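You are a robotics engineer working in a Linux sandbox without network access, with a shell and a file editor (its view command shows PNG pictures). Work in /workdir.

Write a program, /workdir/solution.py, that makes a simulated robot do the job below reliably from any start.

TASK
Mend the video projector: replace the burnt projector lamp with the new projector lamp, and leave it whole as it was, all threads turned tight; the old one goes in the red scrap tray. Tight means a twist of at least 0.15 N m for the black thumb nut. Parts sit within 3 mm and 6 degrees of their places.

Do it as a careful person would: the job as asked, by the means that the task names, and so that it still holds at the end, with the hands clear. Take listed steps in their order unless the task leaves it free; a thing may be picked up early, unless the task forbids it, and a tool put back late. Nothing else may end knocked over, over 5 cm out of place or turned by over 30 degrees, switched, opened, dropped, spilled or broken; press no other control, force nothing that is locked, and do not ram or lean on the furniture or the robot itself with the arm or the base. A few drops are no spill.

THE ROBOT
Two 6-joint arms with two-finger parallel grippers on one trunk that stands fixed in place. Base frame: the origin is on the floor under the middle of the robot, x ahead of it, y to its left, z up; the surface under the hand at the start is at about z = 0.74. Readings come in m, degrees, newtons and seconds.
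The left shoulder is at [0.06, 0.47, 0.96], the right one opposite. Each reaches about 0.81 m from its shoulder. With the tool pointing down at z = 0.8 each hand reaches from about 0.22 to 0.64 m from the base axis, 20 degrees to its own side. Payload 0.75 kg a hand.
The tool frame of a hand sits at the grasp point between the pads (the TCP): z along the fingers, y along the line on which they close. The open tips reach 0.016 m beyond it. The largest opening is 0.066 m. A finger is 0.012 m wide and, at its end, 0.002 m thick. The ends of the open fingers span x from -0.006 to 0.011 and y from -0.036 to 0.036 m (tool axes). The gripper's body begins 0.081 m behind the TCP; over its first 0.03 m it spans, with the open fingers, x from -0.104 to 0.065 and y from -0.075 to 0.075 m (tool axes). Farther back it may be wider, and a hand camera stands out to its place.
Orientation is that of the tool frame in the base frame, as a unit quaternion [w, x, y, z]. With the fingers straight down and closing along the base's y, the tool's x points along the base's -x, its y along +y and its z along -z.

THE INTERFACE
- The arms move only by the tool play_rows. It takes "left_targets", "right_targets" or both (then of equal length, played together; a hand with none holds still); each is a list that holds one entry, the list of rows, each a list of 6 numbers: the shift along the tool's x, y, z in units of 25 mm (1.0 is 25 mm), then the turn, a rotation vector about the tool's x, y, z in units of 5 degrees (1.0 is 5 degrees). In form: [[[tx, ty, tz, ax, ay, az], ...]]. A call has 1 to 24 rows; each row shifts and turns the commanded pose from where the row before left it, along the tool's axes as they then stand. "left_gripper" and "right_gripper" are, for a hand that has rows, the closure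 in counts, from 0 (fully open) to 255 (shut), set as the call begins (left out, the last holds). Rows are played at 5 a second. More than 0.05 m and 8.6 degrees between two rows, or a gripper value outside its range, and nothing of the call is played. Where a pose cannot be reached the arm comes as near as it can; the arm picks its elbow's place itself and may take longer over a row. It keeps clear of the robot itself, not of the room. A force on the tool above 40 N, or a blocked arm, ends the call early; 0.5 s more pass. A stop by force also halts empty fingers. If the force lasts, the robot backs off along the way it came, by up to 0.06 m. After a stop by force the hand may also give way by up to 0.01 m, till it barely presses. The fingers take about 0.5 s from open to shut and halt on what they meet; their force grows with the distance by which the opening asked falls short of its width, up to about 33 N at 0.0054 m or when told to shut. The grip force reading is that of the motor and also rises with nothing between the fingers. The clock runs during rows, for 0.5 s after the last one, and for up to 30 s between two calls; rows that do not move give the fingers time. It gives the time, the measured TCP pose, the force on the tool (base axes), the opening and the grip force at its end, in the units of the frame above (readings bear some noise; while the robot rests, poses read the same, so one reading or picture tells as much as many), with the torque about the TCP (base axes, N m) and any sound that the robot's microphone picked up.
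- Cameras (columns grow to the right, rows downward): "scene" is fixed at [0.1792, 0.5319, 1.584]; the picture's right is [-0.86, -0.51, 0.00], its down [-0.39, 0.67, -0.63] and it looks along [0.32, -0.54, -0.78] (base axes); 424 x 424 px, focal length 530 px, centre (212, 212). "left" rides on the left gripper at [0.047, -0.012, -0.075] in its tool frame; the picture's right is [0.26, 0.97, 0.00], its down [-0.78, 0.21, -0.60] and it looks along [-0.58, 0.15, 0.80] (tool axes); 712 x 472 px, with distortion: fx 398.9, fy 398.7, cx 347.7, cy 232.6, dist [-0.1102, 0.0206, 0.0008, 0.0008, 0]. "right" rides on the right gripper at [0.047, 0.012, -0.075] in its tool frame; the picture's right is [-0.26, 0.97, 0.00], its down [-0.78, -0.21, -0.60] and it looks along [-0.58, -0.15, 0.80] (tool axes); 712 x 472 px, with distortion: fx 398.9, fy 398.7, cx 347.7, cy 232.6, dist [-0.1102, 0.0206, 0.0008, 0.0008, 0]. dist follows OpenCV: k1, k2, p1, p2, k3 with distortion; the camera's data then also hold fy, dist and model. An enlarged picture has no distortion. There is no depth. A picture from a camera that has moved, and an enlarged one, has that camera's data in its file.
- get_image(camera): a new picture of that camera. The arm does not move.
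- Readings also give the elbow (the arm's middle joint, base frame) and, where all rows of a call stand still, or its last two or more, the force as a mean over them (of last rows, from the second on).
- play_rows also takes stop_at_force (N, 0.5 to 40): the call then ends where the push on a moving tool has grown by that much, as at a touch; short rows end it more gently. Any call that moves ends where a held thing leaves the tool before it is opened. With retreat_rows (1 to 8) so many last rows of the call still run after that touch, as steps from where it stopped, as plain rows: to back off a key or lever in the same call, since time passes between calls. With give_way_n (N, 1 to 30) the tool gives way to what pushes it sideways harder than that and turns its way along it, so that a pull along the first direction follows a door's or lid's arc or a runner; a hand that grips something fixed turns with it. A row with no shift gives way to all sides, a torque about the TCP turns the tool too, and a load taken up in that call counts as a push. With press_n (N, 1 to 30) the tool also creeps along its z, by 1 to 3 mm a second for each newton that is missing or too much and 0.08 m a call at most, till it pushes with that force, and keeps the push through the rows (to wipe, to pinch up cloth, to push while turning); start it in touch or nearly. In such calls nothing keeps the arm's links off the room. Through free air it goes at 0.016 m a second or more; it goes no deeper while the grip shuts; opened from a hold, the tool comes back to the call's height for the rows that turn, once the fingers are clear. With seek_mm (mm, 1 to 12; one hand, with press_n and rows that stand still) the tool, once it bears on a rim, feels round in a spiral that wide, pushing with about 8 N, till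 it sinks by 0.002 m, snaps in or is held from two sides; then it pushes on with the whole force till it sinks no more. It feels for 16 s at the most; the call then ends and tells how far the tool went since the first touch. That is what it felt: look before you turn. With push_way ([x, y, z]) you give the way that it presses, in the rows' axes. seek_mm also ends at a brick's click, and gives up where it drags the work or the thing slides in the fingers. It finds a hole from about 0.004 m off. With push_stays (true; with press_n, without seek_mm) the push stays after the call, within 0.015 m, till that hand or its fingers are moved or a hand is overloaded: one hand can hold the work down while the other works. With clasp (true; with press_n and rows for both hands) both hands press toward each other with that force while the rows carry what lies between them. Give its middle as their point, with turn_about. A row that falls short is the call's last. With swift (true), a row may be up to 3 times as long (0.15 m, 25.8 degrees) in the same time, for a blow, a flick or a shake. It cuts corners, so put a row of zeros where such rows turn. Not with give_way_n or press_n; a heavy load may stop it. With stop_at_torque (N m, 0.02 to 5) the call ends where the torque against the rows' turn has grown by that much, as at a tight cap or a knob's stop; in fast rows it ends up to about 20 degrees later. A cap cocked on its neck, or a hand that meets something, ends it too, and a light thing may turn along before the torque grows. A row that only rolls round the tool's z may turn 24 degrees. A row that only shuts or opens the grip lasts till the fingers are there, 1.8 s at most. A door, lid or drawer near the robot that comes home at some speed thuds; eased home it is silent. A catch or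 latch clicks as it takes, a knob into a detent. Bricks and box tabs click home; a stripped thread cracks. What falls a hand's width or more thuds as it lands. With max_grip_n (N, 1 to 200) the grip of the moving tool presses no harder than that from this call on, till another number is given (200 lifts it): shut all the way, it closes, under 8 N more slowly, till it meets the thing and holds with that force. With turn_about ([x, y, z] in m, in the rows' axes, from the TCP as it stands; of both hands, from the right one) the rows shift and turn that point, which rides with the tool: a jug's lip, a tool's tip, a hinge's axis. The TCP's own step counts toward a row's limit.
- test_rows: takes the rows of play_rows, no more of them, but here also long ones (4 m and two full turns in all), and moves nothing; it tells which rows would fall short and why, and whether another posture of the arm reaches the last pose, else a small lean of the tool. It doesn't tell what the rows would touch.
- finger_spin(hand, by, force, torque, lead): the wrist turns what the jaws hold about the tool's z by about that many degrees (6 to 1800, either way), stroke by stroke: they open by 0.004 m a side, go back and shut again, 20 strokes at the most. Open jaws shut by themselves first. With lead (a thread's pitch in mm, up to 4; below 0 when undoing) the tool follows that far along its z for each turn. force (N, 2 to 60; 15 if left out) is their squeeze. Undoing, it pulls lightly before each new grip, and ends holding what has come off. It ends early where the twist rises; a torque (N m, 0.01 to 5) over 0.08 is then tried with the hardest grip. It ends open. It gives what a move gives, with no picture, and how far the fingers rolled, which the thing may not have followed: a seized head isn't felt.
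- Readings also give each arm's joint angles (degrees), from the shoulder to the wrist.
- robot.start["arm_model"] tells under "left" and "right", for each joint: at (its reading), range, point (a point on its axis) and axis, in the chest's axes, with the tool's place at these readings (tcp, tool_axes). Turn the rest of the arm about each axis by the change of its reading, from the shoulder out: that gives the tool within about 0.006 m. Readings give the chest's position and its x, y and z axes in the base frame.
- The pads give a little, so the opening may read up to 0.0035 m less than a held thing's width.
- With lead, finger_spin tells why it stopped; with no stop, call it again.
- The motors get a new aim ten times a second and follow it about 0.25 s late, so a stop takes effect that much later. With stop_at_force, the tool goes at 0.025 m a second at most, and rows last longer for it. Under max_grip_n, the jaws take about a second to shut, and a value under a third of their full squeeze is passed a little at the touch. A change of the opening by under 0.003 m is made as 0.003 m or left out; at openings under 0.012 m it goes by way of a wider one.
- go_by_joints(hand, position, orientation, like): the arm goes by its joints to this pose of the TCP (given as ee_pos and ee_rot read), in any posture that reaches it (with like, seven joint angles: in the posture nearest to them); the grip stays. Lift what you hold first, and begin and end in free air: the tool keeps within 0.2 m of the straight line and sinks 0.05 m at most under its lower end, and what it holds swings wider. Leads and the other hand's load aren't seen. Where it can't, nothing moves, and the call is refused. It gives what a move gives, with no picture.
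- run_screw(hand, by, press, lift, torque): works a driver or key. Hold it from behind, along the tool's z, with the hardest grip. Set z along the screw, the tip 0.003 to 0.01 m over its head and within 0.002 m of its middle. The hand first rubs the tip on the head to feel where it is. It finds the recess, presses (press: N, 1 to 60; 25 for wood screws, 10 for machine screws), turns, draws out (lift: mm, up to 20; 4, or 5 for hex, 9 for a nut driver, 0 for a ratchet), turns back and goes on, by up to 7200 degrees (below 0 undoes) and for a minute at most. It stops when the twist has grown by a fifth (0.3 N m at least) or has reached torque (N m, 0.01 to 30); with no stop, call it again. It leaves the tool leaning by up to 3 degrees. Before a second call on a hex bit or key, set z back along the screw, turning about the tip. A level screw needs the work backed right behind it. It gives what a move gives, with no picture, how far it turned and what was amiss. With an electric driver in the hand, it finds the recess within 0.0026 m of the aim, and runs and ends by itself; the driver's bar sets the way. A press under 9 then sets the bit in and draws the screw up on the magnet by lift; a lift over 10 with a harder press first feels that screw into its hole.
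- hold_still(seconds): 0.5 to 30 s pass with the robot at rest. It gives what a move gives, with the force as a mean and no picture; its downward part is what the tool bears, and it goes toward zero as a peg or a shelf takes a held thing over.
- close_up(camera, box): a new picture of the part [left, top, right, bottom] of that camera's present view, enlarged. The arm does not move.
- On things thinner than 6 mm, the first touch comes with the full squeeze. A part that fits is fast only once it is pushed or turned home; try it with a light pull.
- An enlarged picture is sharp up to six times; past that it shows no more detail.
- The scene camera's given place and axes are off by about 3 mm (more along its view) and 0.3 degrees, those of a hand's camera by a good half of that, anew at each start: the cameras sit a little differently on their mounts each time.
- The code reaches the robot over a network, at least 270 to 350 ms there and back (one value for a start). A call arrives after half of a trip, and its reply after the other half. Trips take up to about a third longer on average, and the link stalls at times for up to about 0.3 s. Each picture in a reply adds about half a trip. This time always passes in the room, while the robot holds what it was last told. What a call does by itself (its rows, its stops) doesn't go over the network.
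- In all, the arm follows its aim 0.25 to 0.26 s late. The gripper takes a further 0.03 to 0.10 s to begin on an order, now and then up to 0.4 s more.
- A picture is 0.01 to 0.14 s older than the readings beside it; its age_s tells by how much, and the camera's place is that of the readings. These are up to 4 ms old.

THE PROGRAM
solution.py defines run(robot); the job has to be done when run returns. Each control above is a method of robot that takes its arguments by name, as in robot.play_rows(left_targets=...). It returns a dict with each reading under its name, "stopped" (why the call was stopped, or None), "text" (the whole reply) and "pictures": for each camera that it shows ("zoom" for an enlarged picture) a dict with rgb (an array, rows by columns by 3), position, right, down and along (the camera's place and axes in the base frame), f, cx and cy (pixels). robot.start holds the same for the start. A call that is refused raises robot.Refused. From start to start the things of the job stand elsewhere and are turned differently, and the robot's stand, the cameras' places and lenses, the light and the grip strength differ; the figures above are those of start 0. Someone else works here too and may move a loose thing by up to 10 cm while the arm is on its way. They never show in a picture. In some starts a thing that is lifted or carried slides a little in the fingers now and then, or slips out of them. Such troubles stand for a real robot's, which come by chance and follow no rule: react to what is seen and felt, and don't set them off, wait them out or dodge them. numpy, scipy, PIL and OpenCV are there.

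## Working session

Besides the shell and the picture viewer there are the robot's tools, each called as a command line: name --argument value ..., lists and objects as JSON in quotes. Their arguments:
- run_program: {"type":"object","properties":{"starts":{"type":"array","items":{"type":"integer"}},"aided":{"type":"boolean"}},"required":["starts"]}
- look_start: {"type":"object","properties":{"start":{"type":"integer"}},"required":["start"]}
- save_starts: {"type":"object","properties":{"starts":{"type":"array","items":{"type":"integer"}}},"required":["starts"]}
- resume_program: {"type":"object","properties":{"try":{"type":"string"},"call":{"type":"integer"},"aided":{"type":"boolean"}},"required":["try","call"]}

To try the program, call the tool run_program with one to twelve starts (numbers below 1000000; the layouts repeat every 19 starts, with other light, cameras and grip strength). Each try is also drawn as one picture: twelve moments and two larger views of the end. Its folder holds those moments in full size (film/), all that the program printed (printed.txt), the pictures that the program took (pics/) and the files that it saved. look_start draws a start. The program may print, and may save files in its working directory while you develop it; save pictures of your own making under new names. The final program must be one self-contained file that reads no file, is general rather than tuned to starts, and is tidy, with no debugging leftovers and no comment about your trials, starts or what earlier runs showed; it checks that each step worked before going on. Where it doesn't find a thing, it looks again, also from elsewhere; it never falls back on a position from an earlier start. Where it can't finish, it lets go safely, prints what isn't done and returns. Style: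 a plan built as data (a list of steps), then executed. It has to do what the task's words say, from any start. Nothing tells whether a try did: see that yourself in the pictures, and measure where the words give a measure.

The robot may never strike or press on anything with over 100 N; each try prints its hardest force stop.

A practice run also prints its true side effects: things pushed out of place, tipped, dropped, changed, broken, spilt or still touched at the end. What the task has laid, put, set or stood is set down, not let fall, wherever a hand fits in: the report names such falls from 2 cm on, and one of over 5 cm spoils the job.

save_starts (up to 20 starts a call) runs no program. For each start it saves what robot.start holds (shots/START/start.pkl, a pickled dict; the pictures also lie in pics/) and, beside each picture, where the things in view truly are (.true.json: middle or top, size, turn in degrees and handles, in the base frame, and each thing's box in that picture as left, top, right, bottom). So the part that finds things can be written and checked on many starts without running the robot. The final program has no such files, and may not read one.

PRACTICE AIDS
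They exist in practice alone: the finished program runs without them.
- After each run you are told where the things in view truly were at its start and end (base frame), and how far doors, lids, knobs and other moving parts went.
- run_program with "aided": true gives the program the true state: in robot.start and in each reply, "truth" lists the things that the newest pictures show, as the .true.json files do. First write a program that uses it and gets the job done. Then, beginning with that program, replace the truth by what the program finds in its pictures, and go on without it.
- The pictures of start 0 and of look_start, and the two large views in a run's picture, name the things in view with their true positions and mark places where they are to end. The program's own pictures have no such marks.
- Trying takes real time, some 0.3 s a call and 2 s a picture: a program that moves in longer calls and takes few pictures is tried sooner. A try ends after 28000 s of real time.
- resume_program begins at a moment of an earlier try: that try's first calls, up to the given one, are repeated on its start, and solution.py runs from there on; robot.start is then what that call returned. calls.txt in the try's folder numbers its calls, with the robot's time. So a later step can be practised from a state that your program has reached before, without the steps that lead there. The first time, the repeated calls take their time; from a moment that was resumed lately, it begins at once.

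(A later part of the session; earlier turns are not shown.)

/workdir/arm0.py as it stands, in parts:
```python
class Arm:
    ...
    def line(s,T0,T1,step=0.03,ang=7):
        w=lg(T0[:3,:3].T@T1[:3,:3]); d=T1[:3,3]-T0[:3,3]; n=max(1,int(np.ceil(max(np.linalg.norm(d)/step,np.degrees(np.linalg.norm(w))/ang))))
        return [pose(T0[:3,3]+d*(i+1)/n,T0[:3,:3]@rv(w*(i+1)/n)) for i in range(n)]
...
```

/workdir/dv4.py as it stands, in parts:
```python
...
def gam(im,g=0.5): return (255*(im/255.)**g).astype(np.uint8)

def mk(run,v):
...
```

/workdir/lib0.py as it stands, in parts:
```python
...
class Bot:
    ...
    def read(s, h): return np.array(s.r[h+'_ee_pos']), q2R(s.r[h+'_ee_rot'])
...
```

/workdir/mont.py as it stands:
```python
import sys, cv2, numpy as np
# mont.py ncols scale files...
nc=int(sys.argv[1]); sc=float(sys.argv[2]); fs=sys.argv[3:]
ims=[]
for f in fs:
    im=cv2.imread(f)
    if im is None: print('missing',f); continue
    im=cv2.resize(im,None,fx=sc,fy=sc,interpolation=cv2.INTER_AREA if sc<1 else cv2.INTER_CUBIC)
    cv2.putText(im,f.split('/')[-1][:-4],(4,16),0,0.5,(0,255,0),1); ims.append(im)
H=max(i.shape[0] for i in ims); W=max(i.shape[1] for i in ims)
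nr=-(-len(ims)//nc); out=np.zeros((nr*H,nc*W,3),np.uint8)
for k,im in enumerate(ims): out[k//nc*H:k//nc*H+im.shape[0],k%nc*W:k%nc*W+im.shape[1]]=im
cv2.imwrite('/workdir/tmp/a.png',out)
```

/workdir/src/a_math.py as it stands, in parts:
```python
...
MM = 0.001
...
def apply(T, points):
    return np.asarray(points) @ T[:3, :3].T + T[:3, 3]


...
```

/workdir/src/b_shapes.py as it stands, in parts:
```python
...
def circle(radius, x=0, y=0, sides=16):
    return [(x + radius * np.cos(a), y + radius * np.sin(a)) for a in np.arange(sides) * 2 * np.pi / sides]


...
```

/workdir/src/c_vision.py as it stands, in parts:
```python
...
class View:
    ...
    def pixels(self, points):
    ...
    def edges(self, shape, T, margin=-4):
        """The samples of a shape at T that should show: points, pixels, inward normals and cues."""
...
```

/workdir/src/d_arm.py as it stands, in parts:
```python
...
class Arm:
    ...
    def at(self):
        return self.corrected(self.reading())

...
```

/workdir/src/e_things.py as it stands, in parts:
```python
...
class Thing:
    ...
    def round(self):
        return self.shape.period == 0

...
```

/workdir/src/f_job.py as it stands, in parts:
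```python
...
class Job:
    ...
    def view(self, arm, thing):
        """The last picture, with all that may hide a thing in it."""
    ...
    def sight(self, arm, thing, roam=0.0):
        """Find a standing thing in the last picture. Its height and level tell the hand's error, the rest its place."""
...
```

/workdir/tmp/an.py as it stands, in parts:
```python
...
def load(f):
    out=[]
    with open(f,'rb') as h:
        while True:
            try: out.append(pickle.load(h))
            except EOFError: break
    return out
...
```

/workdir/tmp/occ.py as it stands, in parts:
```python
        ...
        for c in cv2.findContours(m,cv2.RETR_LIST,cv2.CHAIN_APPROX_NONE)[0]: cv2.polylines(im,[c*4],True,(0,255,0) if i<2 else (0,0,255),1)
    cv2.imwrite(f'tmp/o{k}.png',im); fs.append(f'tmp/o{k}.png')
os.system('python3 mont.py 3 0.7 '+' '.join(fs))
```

```bash
cd /workdir; cat > tmp/c.py <<'E'
exec(open('dv4.py').read())
fs=[]
j0,a0=mk('runs/020_start0',60); loc=a0.load.local
for k,v in enumerate([58,59,60,61]):
    j,a=mk('runs/020_start0',v); im=cv2.resize(gam(j.picture['rgb'],0.5)[:260,60:660,::-1],None,fx=1.3,fy=1.3,interpolation=cv2.INTER_CUBIC)
    a.load.local=loc
    for t,col in ((a.load,(0,255,0)),(j.projector,(255,0,255))):
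        for u in j.view(a,t).edges(t.shape,t.at())[1]: cv2.circle(im,tuple(np.round((u-[60,0]+0.5)*1.3-0.5).astype(int).tolist()),1,col,-1)
    cv2.imwrite(f'tmp/o{k}.png',im); fs.append(f'tmp/o{k}.png')
os.system('python3 mont.py 2 1 '+' '.join(fs))
E
python3 tmp/c.py; grep -n "^ *7[2-3][0-9]\.[0-9] r" runs/020_start0/trace.txt | cut -c1-170 | head -20
```

```text
310: 720.4 r steer<settle<insert      n 2 z 907.5 off [-0.5 -0.3  0.5][-0.0 -0.0 -0.1] aim-q  0.14 -1.72  1.13 -0.14 -0.96 -0.37 F [ 1  1 -3] w11.2 M-0.05
311: 721.8 r steer<settle<insert      n 2 z 907.8 off [0.0 0.3 0.3][ 0.2  0.0 -0.1] aim-q  0.18 -1.65  1.06 -0.28 -0.83 -0.40 F [ 3  3 -1] w11.2 M-0.09
312: 723.3 r steer<sink<insert        n 3 z 903.5 off [0.9 0.2 1.3][ 0.1 -0.3  0.1] aim-q  0.17 -1.54  0.95 -0.09 -0.55 -0.33 F [ 6  6 -2] w11.2 M-0.04
313: 724.7 r steer<sink<insert        n 2 z 903.3 off [0.9 1.1 2.6][ 0.2 -0.3  0.1] aim-q  0.14 -1.56  1.42  0.15 -0.67 -0.30 F [ 4  5 -1] w11.2 M-0.07
314: 726.1 r steer<sink<insert        n 3 z 899.6 off [-0.2  0.2 -0.9][ 0.1 -0.1  0.1] aim-q  0.12 -1.41  0.91  0.14 -0.19 -0.27 F [ 8 10 -1] w11.2 M-0.05
315: 727.5 r steer<sink<insert        n 2 z 899.5 off [0.1 0.4 2.7][ 0.2 -0.2 -0.0] aim-q  0.09 -1.22  0.99  0.16 -0.24 -0.30 F [ 7  7 -1] w11.2 M-0.06
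316: 728.8 r steer<sink<insert        n 2 z 899.5 off [0.3 0.3 2.8][ 0.2 -0.0  0.0] aim-q  0.13 -1.16  1.34  0.05 -0.53 -0.25 F [6 6 1] w11.2 M-0.08
317: 730.1 r steer<sink<insert        n 2 z 898.8 off [-0.1 -0.5  2.1][-0.0 -0.0 -0.0] aim-q  0.16 -0.97  1.33  0.05 -0.70 -0.22 F [6 6 3] w11.2 M-0.03
318: 731.4 r steer<sink<insert        n 2 z 897.7 off [ 0.1 -1.1  1.7][ 0.1 -0.2 -0.0] aim-q  0.19 -0.46  0.62  0.18 -0.28 -0.20 F [6 6 4] w11.2 M-0.00
319: 732.8 r steer<sink<insert        n 2 z 897.6 off [0.1 0.0 2.7][-0.0 -0.0 -0.0] aim-q  0.20 -0.41  0.98  0.18 -0.69 -0.19 F [4 4 5] w11.2 M0.02
320: 734.1 r steer<sink<insert        n 2 z 897.3 off [ 0.3 -0.4  2.5][ 0.1 -0.1 -0.0] aim-q  0.25 -0.20  0.98  0.18 -0.79 -0.14 F [4 4 7] w11.2 M-0.04
321: 735.6 r steer<lift_to<insert     n 3 z 906.8 off [-1.1 -0.0 -7.2][-0.3  0.5  0.2] aim-q  0.17 -0.89  0.21  0.02 -0.51 -0.05 F [-4 -6 -3] w11.2 M-0.04
322: 736.9 r steer<lift_to<insert     n 2 z 911.8 off [-0.0  0.3 -0.8][0.1 0.1 0.0] aim-q  0.19 -0.95  0.32 -0.09 -0.55 -0.02 F [-4 -4 -4] w11.2 M-0.05
323: 739.3 r steer<settle<insert      n 3 z 909.9 off [0.9 0.8 3.3][ 0.2 -0.3 -0.2] aim-q  0.17 -0.84  1.31  0.02 -0.72  0.29 F [5 4 0] w11.2 M0.08
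```

View /workdir/tmp/a.png

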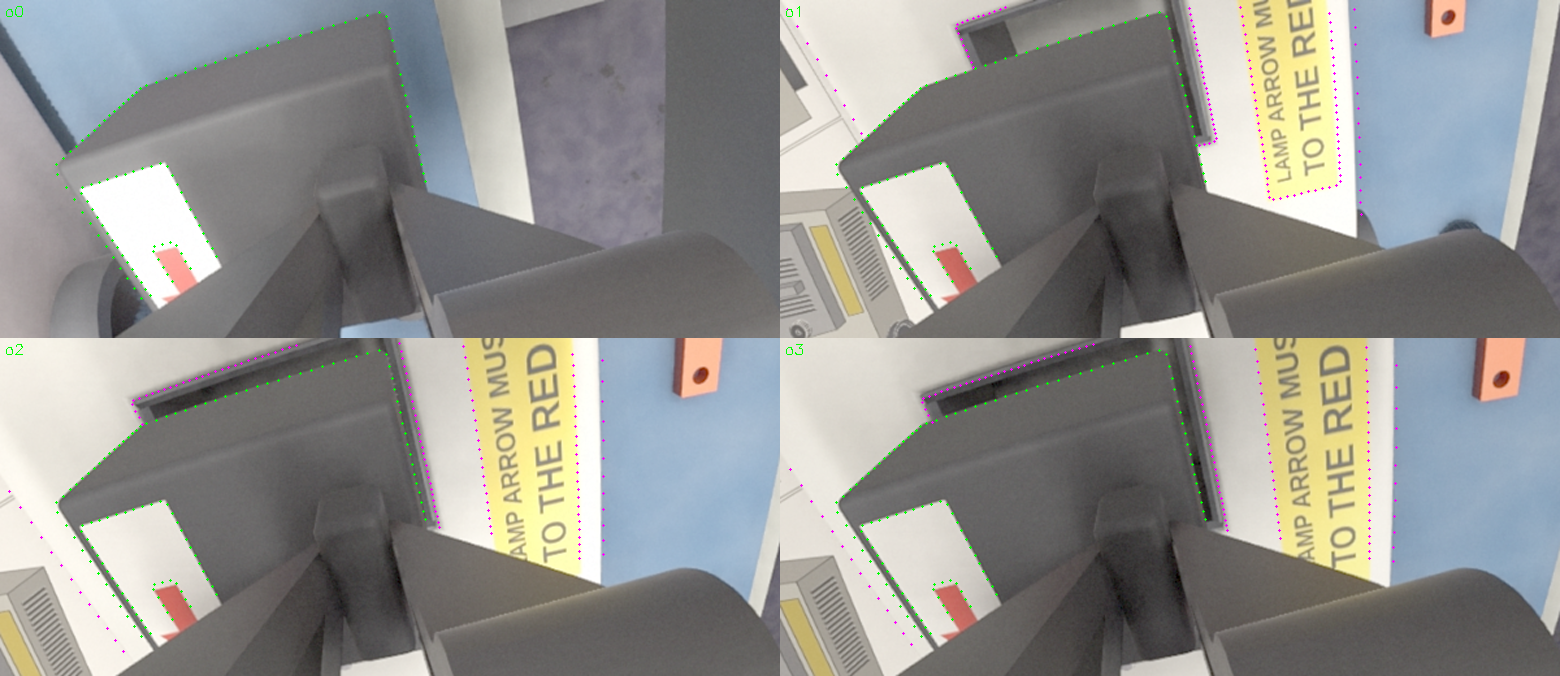

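```bash
cd /workdir; cat > tmp/rect.py <<'E'
exec(open('dv4.py').read())
def rect(view,T,z,x0,x1,y0,y1,s=6,g=0.45,pic=None):
    X,Y=np.meshgrid(np.arange(x0,x1,1/s),np.arange(y1,y0,-1/s))
    P=apply(T,np.c_[X.ravel(),Y.ravel(),np.full(X.size,z)]*MM); uv=view.pixels(P).reshape(*X.shape,2).astype(np.float32)
    im=cv2.remap(gam(pic['rgb'],g)[:,:,::-1].copy(),uv[...,0],uv[...,1],cv2.INTER_CUBIC)
    for x in range(int(np.ceil(x0/10))*10,x1,10):
        cv2.line(im,(int((x-x0)*s),0),(int((x-x0)*s),8),(0,255,0)); cv2.putText(im,str(x),(int((x-x0)*s)-8,36),0,0.35,(0,255,0))
        for y in range(int(np.ceil(y0/10))*10,y1,10): cv2.circle(im,(int((x-x0)*s),int((y1-y)*s)),1,(0,255,0),-1)
    for y in range(int(np.ceil(y0/10))*10,y1,10): cv2.putText(im,str(y),(0,int((y1-y)*s)+4),0,0.35,(0,255,0))
    return im
E
cat > tmp/c.py <<'E'
exec(open('tmp/rect.py').read())
fs=[]
for k,(run,v,name,z) in enumerate([('020_start0',44,'projector',0),('020_start18',44,'projector',0),('020_start0',59,'projector',0),('020_start0',56,'new lamp',52),('020_start0',55,'new lamp',52),('020_start0',51,'new lamp',52)]):
    j,a=mk('runs/'+run,v); t=j.things[name]; j.sight(a,t)
    cv2.imwrite(f'tmp/o{k}.png',rect(j.view(a,t),t.at(),z,-45,45,-40,40,pic=j.picture)); fs.append(f'tmp/o{k}.png')
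os.system('python3 mont.py 3 1 '+' '.join(fs))
E
python3 tmp/c.py
```

```text
(no output)
```

View /workdir/tmp/a.png

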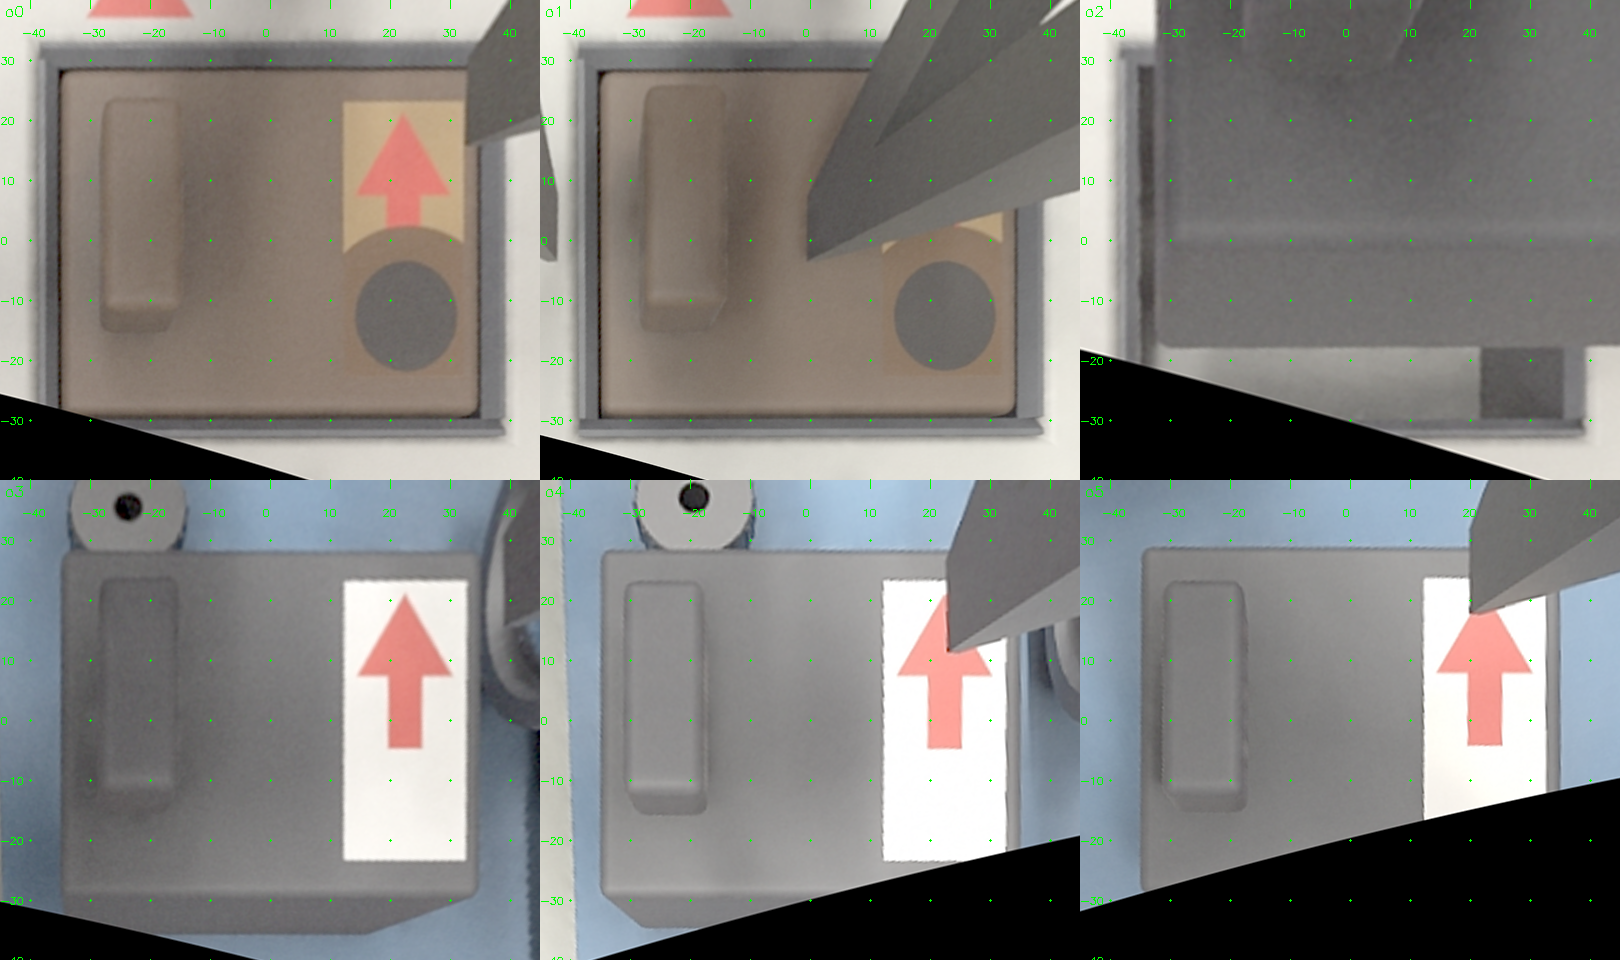

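```bash
cd /workdir; sed -n '/===== 7/,$p' runs/020_start5/log.txt | cut -c1-150 | grep -v "settle True" | head -90
```

```text
 522.0 ===== 7 scrap ['old lamp']
 522.0   grip old lamp ('right', 0, 90)
 522.0   grip old lamp None
 522.0   grip old lamp ('left', 0, -90)
 531.0 v043 sight l projector 0.55/139 0.54/137 OK err [-3.4  1.8  0.9][-5.4 -1.7  3.5] moved [0.4 0.1] 0.2
 533.6 v044 sight l projector 0.45/90 0.47/94 FAIL err [-3.4  1.8  0.9][-5.4 -1.7  3.5] moved [0.0 0.0] 0.0
 537.6 TROUBLE the old lamp isn't where it was
 537.6   grip old lamp ('right', 0, 90)
 537.6   grip old lamp None
 537.6   grip old lamp ('left', 0, -90)
 539.0 v045 sight l projector 0.52/133 0.55/141 OK err [-3.4  1.8  0.7][-5.5 -1.7  3.5] moved [-0.0 -0.1] 0.0
 541.6 v046 sight l projector 0.51/98 0.54/104 OK err [-3.4  1.8  1.0][-5.3 -1.8  3.5] moved [0.1 0.1] -0.3
 550.8   sink 3 [-0.5 -0.1  1.1][ 0.9 -0.3  0.1] F [1.1, -0.8, 1.6]
 557.1 v047 load old lamp 0.53/53 0.54/55 OK change [-1.1 -0.4  0.3][ 0.3 -0.2  0.1]
 557.1   grip old lamp ('right', 0, 90)
 557.1   spot old lamp [-165.0 -105.0]
 564.6 v048 load old lamp 0.69/70 0.73/74 OK change [-0.0  0.4  0.2][-0.1 -0.1  0.1]
 575.8   sink 6 [ 0.5  0.2 -1.2][-1.1 -1.1 -0.1] F [-1.2, 1.0, 8.4]
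 580.9 v049 sight l old lamp 0.63/99 0.65/102 OK err [-3.4  1.8  2.8][-5.1 -1.6  3.5] moved [2.2 0.2] 0.3
 580.9   grip old lamp ('right', 0, 90)
 595.2 v050 sight r old lamp 0.52/76 0.59/85 OK err [0.0 0.0 0.9][-0.6  1.5 -0.0] moved [-7.8  1.4] 3.5
 598.0 v051 sight r old lamp 0.70/90 0.71/91 OK err [0.0 0.0 1.3][-0.6  1.3 -0.0] moved [0.0 1.0] 0.1
 604.7   sink 3 [-0.7 -1.4 -1.2][-0.3 -0.5  0.0] F [-0.7, -2.2, 1.6]
 609.9 v052 load old lamp 0.60/55 0.65/60 OK change [0.2 0.1 0.2][-0.1  0.2  0.2]
 617.4 v053 sight r tray 0.45/14 0.56/18 OK err [ 0.0  0.0 -2.5][-0.6  1.3 -0.0] moved [6.7 1.7] 0.7
 620.0 v054 load old lamp 0.38/36 0.58/56 OK change [ 1.4 -0.1  5.5][ 0.1  1.7 -0.1]
 641.0   sink 9 [ 0.9  0.9 -4.1][ 0.6 -0.1  0.0] F [-0.3, -0.3, 6.7]
 646.0 v055 sight r old lamp 0.57/91 0.53/84 OK err [0.0 0.0 1.7][-0.6  1.4 -0.0] moved [0.7 0.7] 0.1
 646.0 v055 sight r tray 0.46/33 0.61/43 OK err [0.0 0.0 1.1][1.8 4.4 0.0] moved [-7.4 -0.5] -0.8
 646.0 ===== 8 fit ['new lamp']
 646.0   grip new lamp ('left', 0, -90)
 646.0   grip new lamp ('left', 0, -90)
 656.4 v056 sight l new lamp 0.63/120 0.63/120 OK err [-3.4  1.8  1.7][-4.5 -1.2  3.5] moved [11.2  6.3] 1.6
 656.4   grip new lamp ('left', 0, -90)
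 658.4 v057 sight l new lamp 0.58/119 0.60/122 OK err [-3.4  1.8  1.6][-4.4 -1.2  3.5] moved [-1.1  0.1] 0.1
 661.1 v058 sight l new lamp 0.54/97 0.61/109 OK err [-3.4  1.8  1.8][-4.4 -1.2  3.5] moved [ 0.1 -0.7] -0.4
 669.0   sink 3 [-0.0 -0.0 -0.0][-0.5 -0.5  0.1] F [0.8, 0.2, 2.6]
 674.0 v059 load new lamp 0.57/78 0.62/84 OK change [-0.0  0.1 -1.2][0.0 0.2 0.2]
 683.3 v060 sight l projector 0.50/62 0.51/62 OK err [-3.4  1.8  0.6][-4.4 -1.2  3.5] moved [1.0 2.4] 1.0
 683.3 v060 load new lamp 0.63/86 0.64/87 OK change [-0.0  0.0  0.2][ 0.0 -0.0  0.0]
 692.5 v061 load new lamp 0.46/63 0.58/79 OK change [ 1.7 -1.0 -1.7][0.8 1.5 0.2]
 692.5 v061 sight l projector 0.40/53 0.44/59 FAIL err [-3.4  1.8  0.6][-4.4 -1.2  3.5] moved [0.0 0.0] 0.0
 714.4   sink 8 [-1.0 -1.2 46.4][-1.2 -0.1  0.2] F [-4.2, 5.9, 15.1]
 720.5 v062 load new lamp 0.54/74 0.56/76 OK change [-0.6 -0.2  0.4][ 0.1 -0.5 -0.1]
 720.5 v062 sight l projector 0.38/49 0.43/56 FAIL err [-3.4  1.8  0.6][-4.4 -1.2  3.5] moved [0.0 0.0] 0.0
 741.6   sink 12 [-1.4 -2.9  0.2][-0.6 -0.4 -0.5] F [0.9, -1.1, 6.7]
 746.8 v063 sight l projector 0.55/144 0.57/149 OK err [-3.4  1.8  1.9][-4.8 -1.5  3.5] moved [-1.0 -1.7] -1.0
 746.8 v063 stands new lamp 0.41/68 [-0.2 -2.7  1.6][ 0.9 -0.5  0.2]
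 746.8 ===== 9 fit ['bar']
 746.8   grip bar ('left', 0, 0)
 746.8   grip bar ('left', 0, 0)
 754.6 v064 sight l bar 0.62/96 0.63/99 OK err [-3.4  1.8  1.0][-4.8 -1.5  3.5] moved [0.1 0.3] -0.1
 757.2 v065 sight l bar 0.65/90 0.64/89 OK err [-3.4  1.8  1.0][-4.8 -1.4  3.5] moved [-0.8 -0.2] -0.1
 764.2   sink 3 [ 0.1 -0.3  0.2][-1.1 -0.5  0.1] F [0.4, -0.9, 2.0]
 769.3 v066 load bar 0.58/63 0.72/79 OK change [0.8 0.3 0.5][-0.5  0.9 -0.4]
 776.3 v067 sight l projector 0.52/102 0.57/112 OK err [-3.4  1.8 -0.4][-4.8 -1.4  3.5] moved [ 0.3 -0.6] 0.8
 776.3 v067 load bar 0.55/60 0.60/67 OK change [0.0 0.0 0.0][-0.0 -0.1  0.0]
 780.5 v068 load bar 0.61/67 0.59/65 OK change [-0.2  0.2  0.3][-0.1 -0.1 -0.0]
 780.5 v068 sight l projector 0.51/85 0.52/88 OK err [-3.4  1.8 -0.2][-4.8 -1.4  3.5] moved [-0.3 -0.2] 0.0
 795.3   sink 9 [ 0.0 -0.5 -1.2][ 0.1 -1.0 -0.0] F [1.7, -2.8, 6.6]
 800.5 v069 sight l projector 0.67/140 0.67/141 OK err [-3.4  1.8  1.5][-5.1 -1.6  3.5] moved [0.5 0.1] -0.2
 800.5 v069 stands bar 0.62/87 [-0.6 -0.4 -0.1][ 0.4 -0.9  0.1]
 800.5 ===== 10 fit ['cover']
 800.5   grip cover ('left', 0, 0)
 800.5   grip cover ('left', 0, 0)
 806.3 v070 sight l cover 0.80/255 0.83/265 OK err [-3.4  1.8 -0.2][-4.1 -1.1  3.5] moved [-0.8  0.3] -0.2
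 808.9 v071 sight l cover 0.74/187 0.75/188 OK err [-3.4  1.8  0.2][-3.7 -1.1  3.5] moved [-0.9 -1.5] -0.3
 815.7   sink 3 [-0.9  0.6  0.2][-0.3 -0.3 -0.4] F [0.6, 0.4, 1.9]
 819.4 v072 load cover 0.70/132 0.70/132 OK change [ 1.0 -0.0  0.2][ 0.0  0.4 -0.1]
 827.8 TROUBLE the cover has left the fingers
 827.8   grip cover ('left', 0, 0)
 827.8   grip cover None
 827.8   grip cover None
 827.8 TROUBLE the cover is out of reach
 827.8   grip cover ('left', 0, 0)
 827.8   grip cover None
 827.8   grip cover None
 827.8 TROUBLE the cover is out of reach
```

```bash
cd /workdir; tail -8 runs/020_start5/trace.txt | cut -c1-170; grep -n " 81[5-9]\.\| 82[0-9]\." runs/020_start5/calls.txt | cut -c1-260; ls runs/020_start5/film; python3 mont.py 2 1 runs/020_start5/v072.jpg runs/020_start5/v044.jpg runs/020_start5/v062.jpg; cp tmp/a.png tmp/b.png
```

```text
 811.1 l steer<settle<straddle    n 3 z 808.6 off [0.6 1.4 0.0][0.1 0.2 0.2] aim-q -0.14  0.41  0.71 -0.49 -0.61  0.74 F [1 0 2] w37.8 M-0.02
 813.0 l steer<sink<straddle      n 5 z 798.7 off [-0.6 -0.1  1.5][ 0.0  0.3 -0.1] aim-q -0.14  0.35  0.82 -0.66 -0.93  0.54 F [0 0 2] w37.8 M-0.00
 814.5 l steer<sink<straddle      n 3 z 795.2 off [ 0.9 -0.3  0.8][-0.1 -0.4  0.4] aim-q -0.16  0.46  0.73 -0.64 -0.54  0.52 F [ 0 -1  2] w37.8 M0.04
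 815.7 l steer<sink<straddle      n 2 z 792.7 off [-0.9  0.6  0.3][ 0.0 -0.1 -0.4] aim-q -0.18  0.59  0.48 -0.55 -0.42  0.25 F [1 0 2] w37.8 M0.12
 818.0 l fingers<pick<bring       n 6 z 792.5 off [-0.7  0.3  0.1][-0.2 -0.2 -0.4] aim-q -0.10  0.61  0.39 -0.78 -0.13  0.50 F [ 1 -2  6] w11.0 M0.06
 819.4 l steer<lift_to<pick       n 3 z 807.1 off [ 0.3  0.2 -1.5][ 0.1 -0.0 -0.0] aim-q -0.11 -0.42 -0.23 -0.44 -0.14  0.40 F [ 0  0 -4] w11.0 M0.01
 824.1 l steer<lift_to<go_over    n15 z 922.0 off [  3.8  -0.4 -19.2][0.6 0.1 0.6] aim-q -0.12 -0.69 -0.16 -0.08 -0.33 -0.30 F [ 0  0 -4] w11.0 M0.01
 827.8 l move<go_over<travel      n14 z 891.9 off [-17.5  -8.8 -34.8][ 2.5  2.7 -0.9] aim-q -1.68  0.26 -0.11 -1.11 -3.53 -0.94 F [-28  24  10] w15.8 M0.58
452:452 815.7 s play_rows
453:453 818.0 s play_rows
454:454 819.4 s play_rows
455:455 819.8 s get_image
456:456 824.1 s play_rows
457:457 827.8 s play_rows
00_0s.png
01_35s.png
02_74s.png
03_97s.png
04_139s.png
05_196s.png
06_274s.png
07_382s.png
08_526s.png
09_622s.png
10_728s.png
11_828s.png
```

View /workdir/runs/020_start5/film.png

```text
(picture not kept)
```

View /workdir/tmp/b.png

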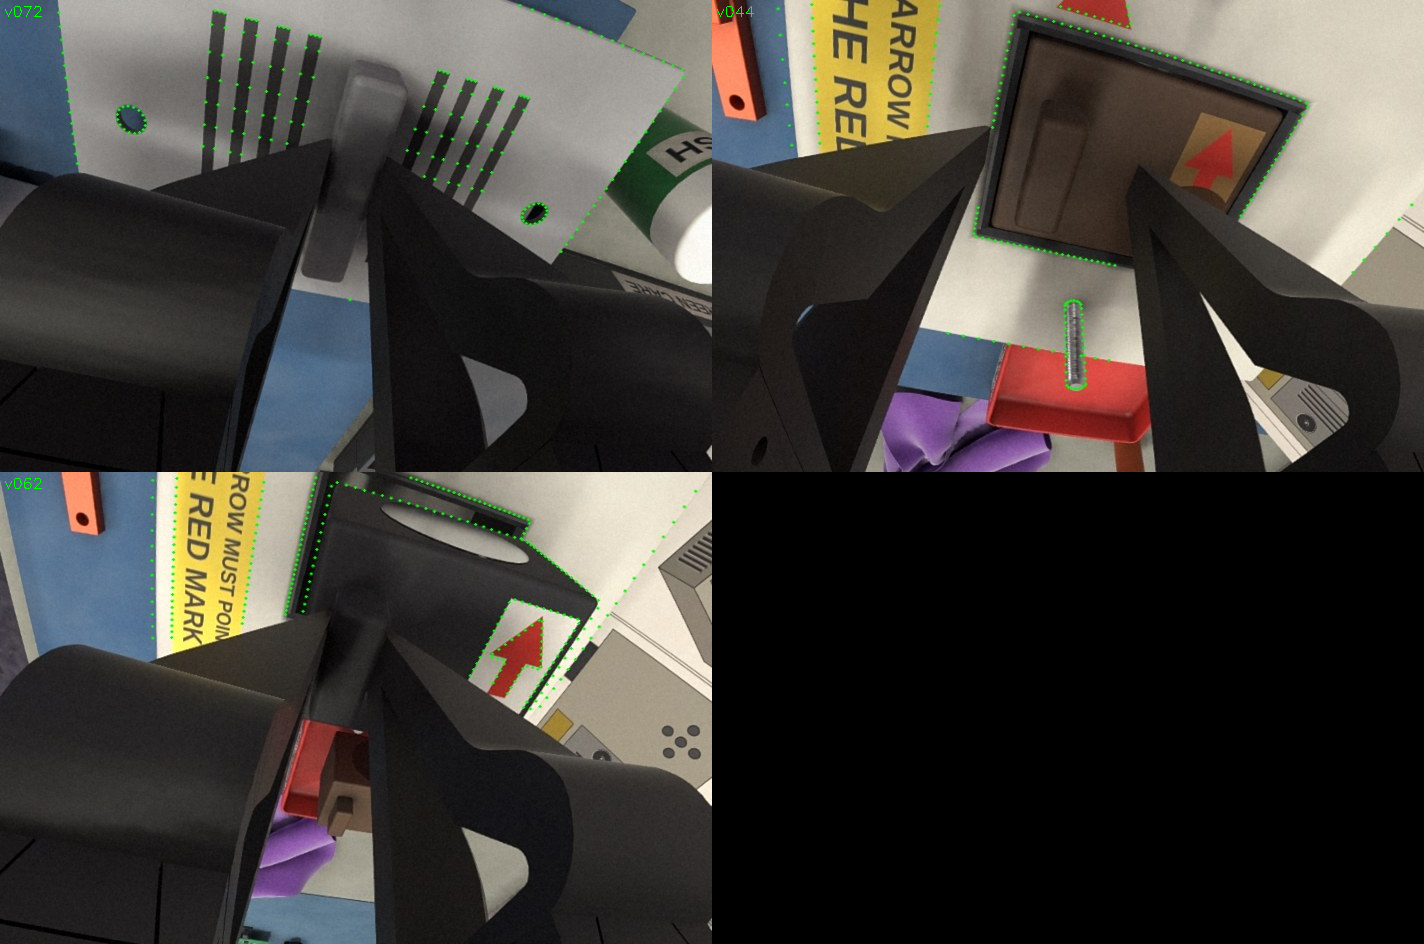

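```bash
cd /workdir; sed -n '/===== 3/,/===== 4/p' runs/020_start6/log.txt | cut -c1-140 | grep -v "stands" | head -42; grep -n "stopped" -B12 runs/020_start6/log.txt | head -0; awk '$1>300 && $1<345' runs/020_start6/trace.txt | cut -c1-160 | head -30
```

```text
 221.6 ===== 3 undo ['left nut']
 221.6   grip left nut ('right', 6, 0)
 229.1 v018 sight r cover 0.69/119 0.71/123 OK err [ 4.0  5.4 -0.4][-1.3 -1.9  1.2] moved [ 1.2 -1.0] 0.3
 234.3 v019 sight r cover 0.51/91 0.70/129 OK err [ 4.0  5.4 -0.6][-1.3 -1.8  1.2] moved [4.5 6.4] -0.1
 236.5   !! play_rows stopped in row 3 (right hand): the force on the tool passed its limit at 44 N (the readings are from after the stop); 
 236.5 TROUBLE the right arm was stopped in row 3 (right hand): the force on the tool passed its limit at 44 N (the readings are from after 
 236.5   grip left nut ('right', 9, 0)
 242.8 TROUBLE the right hand doesn't come up
 242.8   grip left nut ('right', 9, 0)
 249.8 v020 sight r cover 0.70/112 0.71/113 OK err [4.0 5.4 0.3][-1.5 -1.9  1.2] moved [ 0.3 -0.0] -0.2
 255.1 v021 sight r cover 0.62/104 0.62/105 OK err [4.0 5.4 0.6][-1.3 -1.9  1.2] moved [-0.0 -0.3] 0.3
 260.7   settle True 3 [0.5 0.2 3.3][ 0.3 -0.0 -0.3]
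 264.4   sink 2 [-0.1  0.3 -0.9][0.2 0.2 0.2] F [3.2, 3.4, 2.3]
 269.1   stroke 0.91 rise 0.5 [0.6 0.0 1.1] w 0.0222 M -0.11
 276.5 v022 sight r cover 0.61/93 0.61/93 OK err [ 4.0  5.4 -0.1][-1.3 -1.9  1.2] moved [ 0.0 -1.4] 0.1
 282.1   sink 3 [ 0.0 -0.1  0.0][-0.5  0.1  0.1] F [2.6, 1.8, 2.2]
 286.9   stroke 0.91 rise 1.5 [-0.6  1.2  0.0] w 0.0222 M -0.13
 294.4 v023 sight r cover 0.69/102 0.68/100 OK err [ 4.0  5.4 -0.3][-1.4 -1.8  1.2] moved [0.4 0.3] -0.4
 296.7   settle True 1 [-0.8  0.5 -1.5][-0.1 -0.2 -0.6]
 301.7   sink 3 [ 0.0 -0.8  0.7][-0.5 -0.5 -0.1] F [2.8, 2.5, 1.9]
 306.4   stroke 0.91 rise 2.4 [-0.7  2.1  0.5] w 0.0222 M -0.10
 313.9 v024 sight r cover 0.67/102 0.66/101 OK err [ 4.0  5.4 -0.2][-1.4 -1.6  1.2] moved [1.1 0.2] -0.1
 319.9   sink 3 [-0.9 -0.7 -3.1][-0.0 -0.4  0.1] F [4.1, 3.7, 1.9]
 324.6   stroke 0.91 rise 3.4 [-2.0  1.3  0.8] w 0.0222 M -0.08
 332.0 v025 sight r cover 0.58/90 0.62/95 OK err [ 4.0  5.4 -0.2][-1.4 -1.6  1.2] moved [-0.8 -0.2] 0.4
 334.2   settle True 1 [1.2 0.1 2.2][ 0.3 -0.0 -1.0]
 339.1   sink 3 [2.1 1.4 0.4][ 0.6 -0.0 -0.0] F [3.7, 3.4, 1.5]
 343.9   stroke 0.91 rise 3.6 [-0.9  0.7 -1.6] w 0.0222 M -0.12
 351.1 v026 sight r cover 0.58/92 0.60/95 OK err [ 4.0  5.4 -0.2][-1.4 -1.6  1.2] moved [0.8 0.5] -0.1
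 357.0   sink 3 [0.5 0.4 0.6][ 0.4 -0.3 -0.1] F [1.2, 0.9, 3.2]
 361.7   stroke 0.91 rise 4.9 [ 0.1  1.2 -1.5] w 0.0224 M -0.09
 368.8 v027 sight r cover 0.50/77 0.60/93 OK err [ 4.0  5.4 -0.3][-1.4 -1.6  1.2] moved [-1.0 -0.8] 0.1
 373.1   sink 2 [-0.3 -0.9  0.1][-0.5  0.5 -0.3] F [-2.7, -2.8, 0.7]
 378.0   stroke 0.91 rise 5.6 [-1.3  1.7  0.6] w 0.0224 M -0.08
 385.0 v028 sight r cover 0.55/83 0.64/96 OK err [ 4.0  5.4 -0.2][-1.3 -1.6  1.2] moved [0.2 0.4] 0.1
 389.2   settle True 2 [ 0.6  0.3 -0.2][0.1 0.1 0.1]
 394.3   sink 3 [-0.2 -0.5 -0.5][-0.1  0.4 -0.8] F [3.2, 2.2, 1.7]
 399.1   stroke 0.91 rise 6.0 [-1.2  1.1  0.9] w 0.0224 M -0.04
 404.8 ===== 4 lay_aside ['left nut']
 300.3 r steer<sink<straddle      n 4 z 876.6 off [ 0.9 -0.3  0.5][-0.2 -0.2 -0.1] aim-q -0.09  0.51  0.24  0.00  0.48 -0.17 F [-1 -1  0] w38.2 M-0.01
 301.7 r steer<sink<straddle      n 2 z 873.7 off [ 0.0 -0.8 -0.0][-0.1 -0.1 -0.1] aim-q -0.07  0.69 -0.20  0.29  0.76 -0.20 F [3 2 2] w38.2 M-0.04
 306.4 r roll<stroke<undo         n19 z 874.2 off [-0.7  1.3  0.5][ 0.4  0.1 -0.7] aim-q -0.13  0.02 -0.23 -0.21  0.78 -0.85 F [-1 -1 -1] w22.2 M-0.10
 308.1 r fingers<undo<run         n 2 z 874.2 off [-0.4  1.2  0.5][ 0.2 -0.2  0.2] aim-q -0.19  0.06 -0.31  0.05  0.91 -0.01 F [7 6 1] w38.4 M-0.08
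 309.8 r move<take_nut<undo       n 4 z 884.2 off [-2.3 -1.3 -5.7][-0.5  0.3  0.2] aim-q -0.18 -0.52 -1.72  0.29  1.30 -0.19 F [ 1  0 -4] w38.4 M-0.07
 313.9 r roll<take_nut<undo       n15 z 886.9 off [-0.9 -1.0 -3.0][-0.3  0.1  0.7] aim-q -0.07 -0.01 -0.80  0.07  0.94  0.44 F [ 1  1 -2] w38.4 M0.07
 316.6 r steer<sink<straddle      n 5 z 883.2 off [0.6 0.4 4.9][-0.0 -0.0 -0.3] aim-q -0.10  0.45  0.44  0.08  0.15  0.55 F [-2 -1  1] w38.4 M0.06
 318.3 r steer<sink<straddle      n 4 z 879.1 off [0.4 0.7 2.4][ 0.3 -0.2 -0.3] aim-q -0.10  0.64  0.34  0.01  0.37 -0.32 F [2 1 2] w38.4 M-0.06
 319.9 r steer<sink<straddle      n 3 z 871.0 off [-0.9 -0.7 -4.5][ 0.1 -0.1  0.1] aim-q -0.10  0.90 -1.10 -0.01  1.61 -0.17 F [4 4 2] w38.4 M-0.08
 324.6 r roll<stroke<undo         n19 z 871.8 off [-2.9  0.6 -3.7][-0.0  0.6 -0.3] aim-q -0.22  0.03 -0.66 -0.21  0.71 -0.64 F [0 0 1] w22.2 M-0.08
 326.4 r fingers<undo<run         n 2 z 872.0 off [-2.2 -0.6 -3.5][-0.3  0.6  0.2] aim-q -0.12 -0.11 -0.33 -0.10  0.31 -0.10 F [-4 -3 -1] w38.2 M-0.07
 327.9 r move<take_nut<undo       n 3 z 878.6 off [ -2.9  -2.6 -12.4][-1.0  0.9  0.1] aim-q -0.13 -0.47 -1.65  0.22  1.09 -0.16 F [ 0  0 -3] w38.2 M-0.04
 332.0 r roll<take_nut<undo       n15 z 885.7 off [-0.5  0.2 -5.3][-0.2  0.3  1.2] aim-q -0.08 -0.41 -0.13 -0.10  0.67  1.00 F [3 3 0] w38.2 M0.03
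 334.2 r steer<settle<straddle    n 3 z 892.5 off [1.1 0.0 2.3][ 0.5 -0.6 -1.0] aim-q -0.08 -0.26 -1.33  0.10  1.69  0.44 F [8 8 0] w38.2 M0.09
 336.3 r steer<sink<straddle      n 6 z 881.3 off [-2.3 -2.0  1.7][-0.5  0.8 -0.1] aim-q -0.04  0.77 -0.41  0.05  0.34 -0.08 F [-5 -5  0] w38.2 M-0.07
 337.8 r steer<sink<straddle      n 3 z 876.3 off [-0.3  0.0 -0.5][-0.2  0.2 -0.1] aim-q -0.06  0.48 -0.04  0.06  0.08 -0.22 F [-7 -6  0] w38.2 M-0.09
 339.1 r steer<sink<straddle      n 2 z 874.7 off [2.0 1.3 1.1][ 0.6 -0.5 -0.0] aim-q  0.02  0.56 -0.13 -0.08  0.84 -0.14 F [4 3 2] w38.2 M-0.03
 343.9 r roll<stroke<undo         n19 z 873.1 off [ 1.2  2.0 -0.5][ 0.6 -0.5 -0.5] aim-q -0.13  0.05 -0.86 -0.06  1.31 -0.77 F [-2 -1  0] w22.2 M-0.12
```

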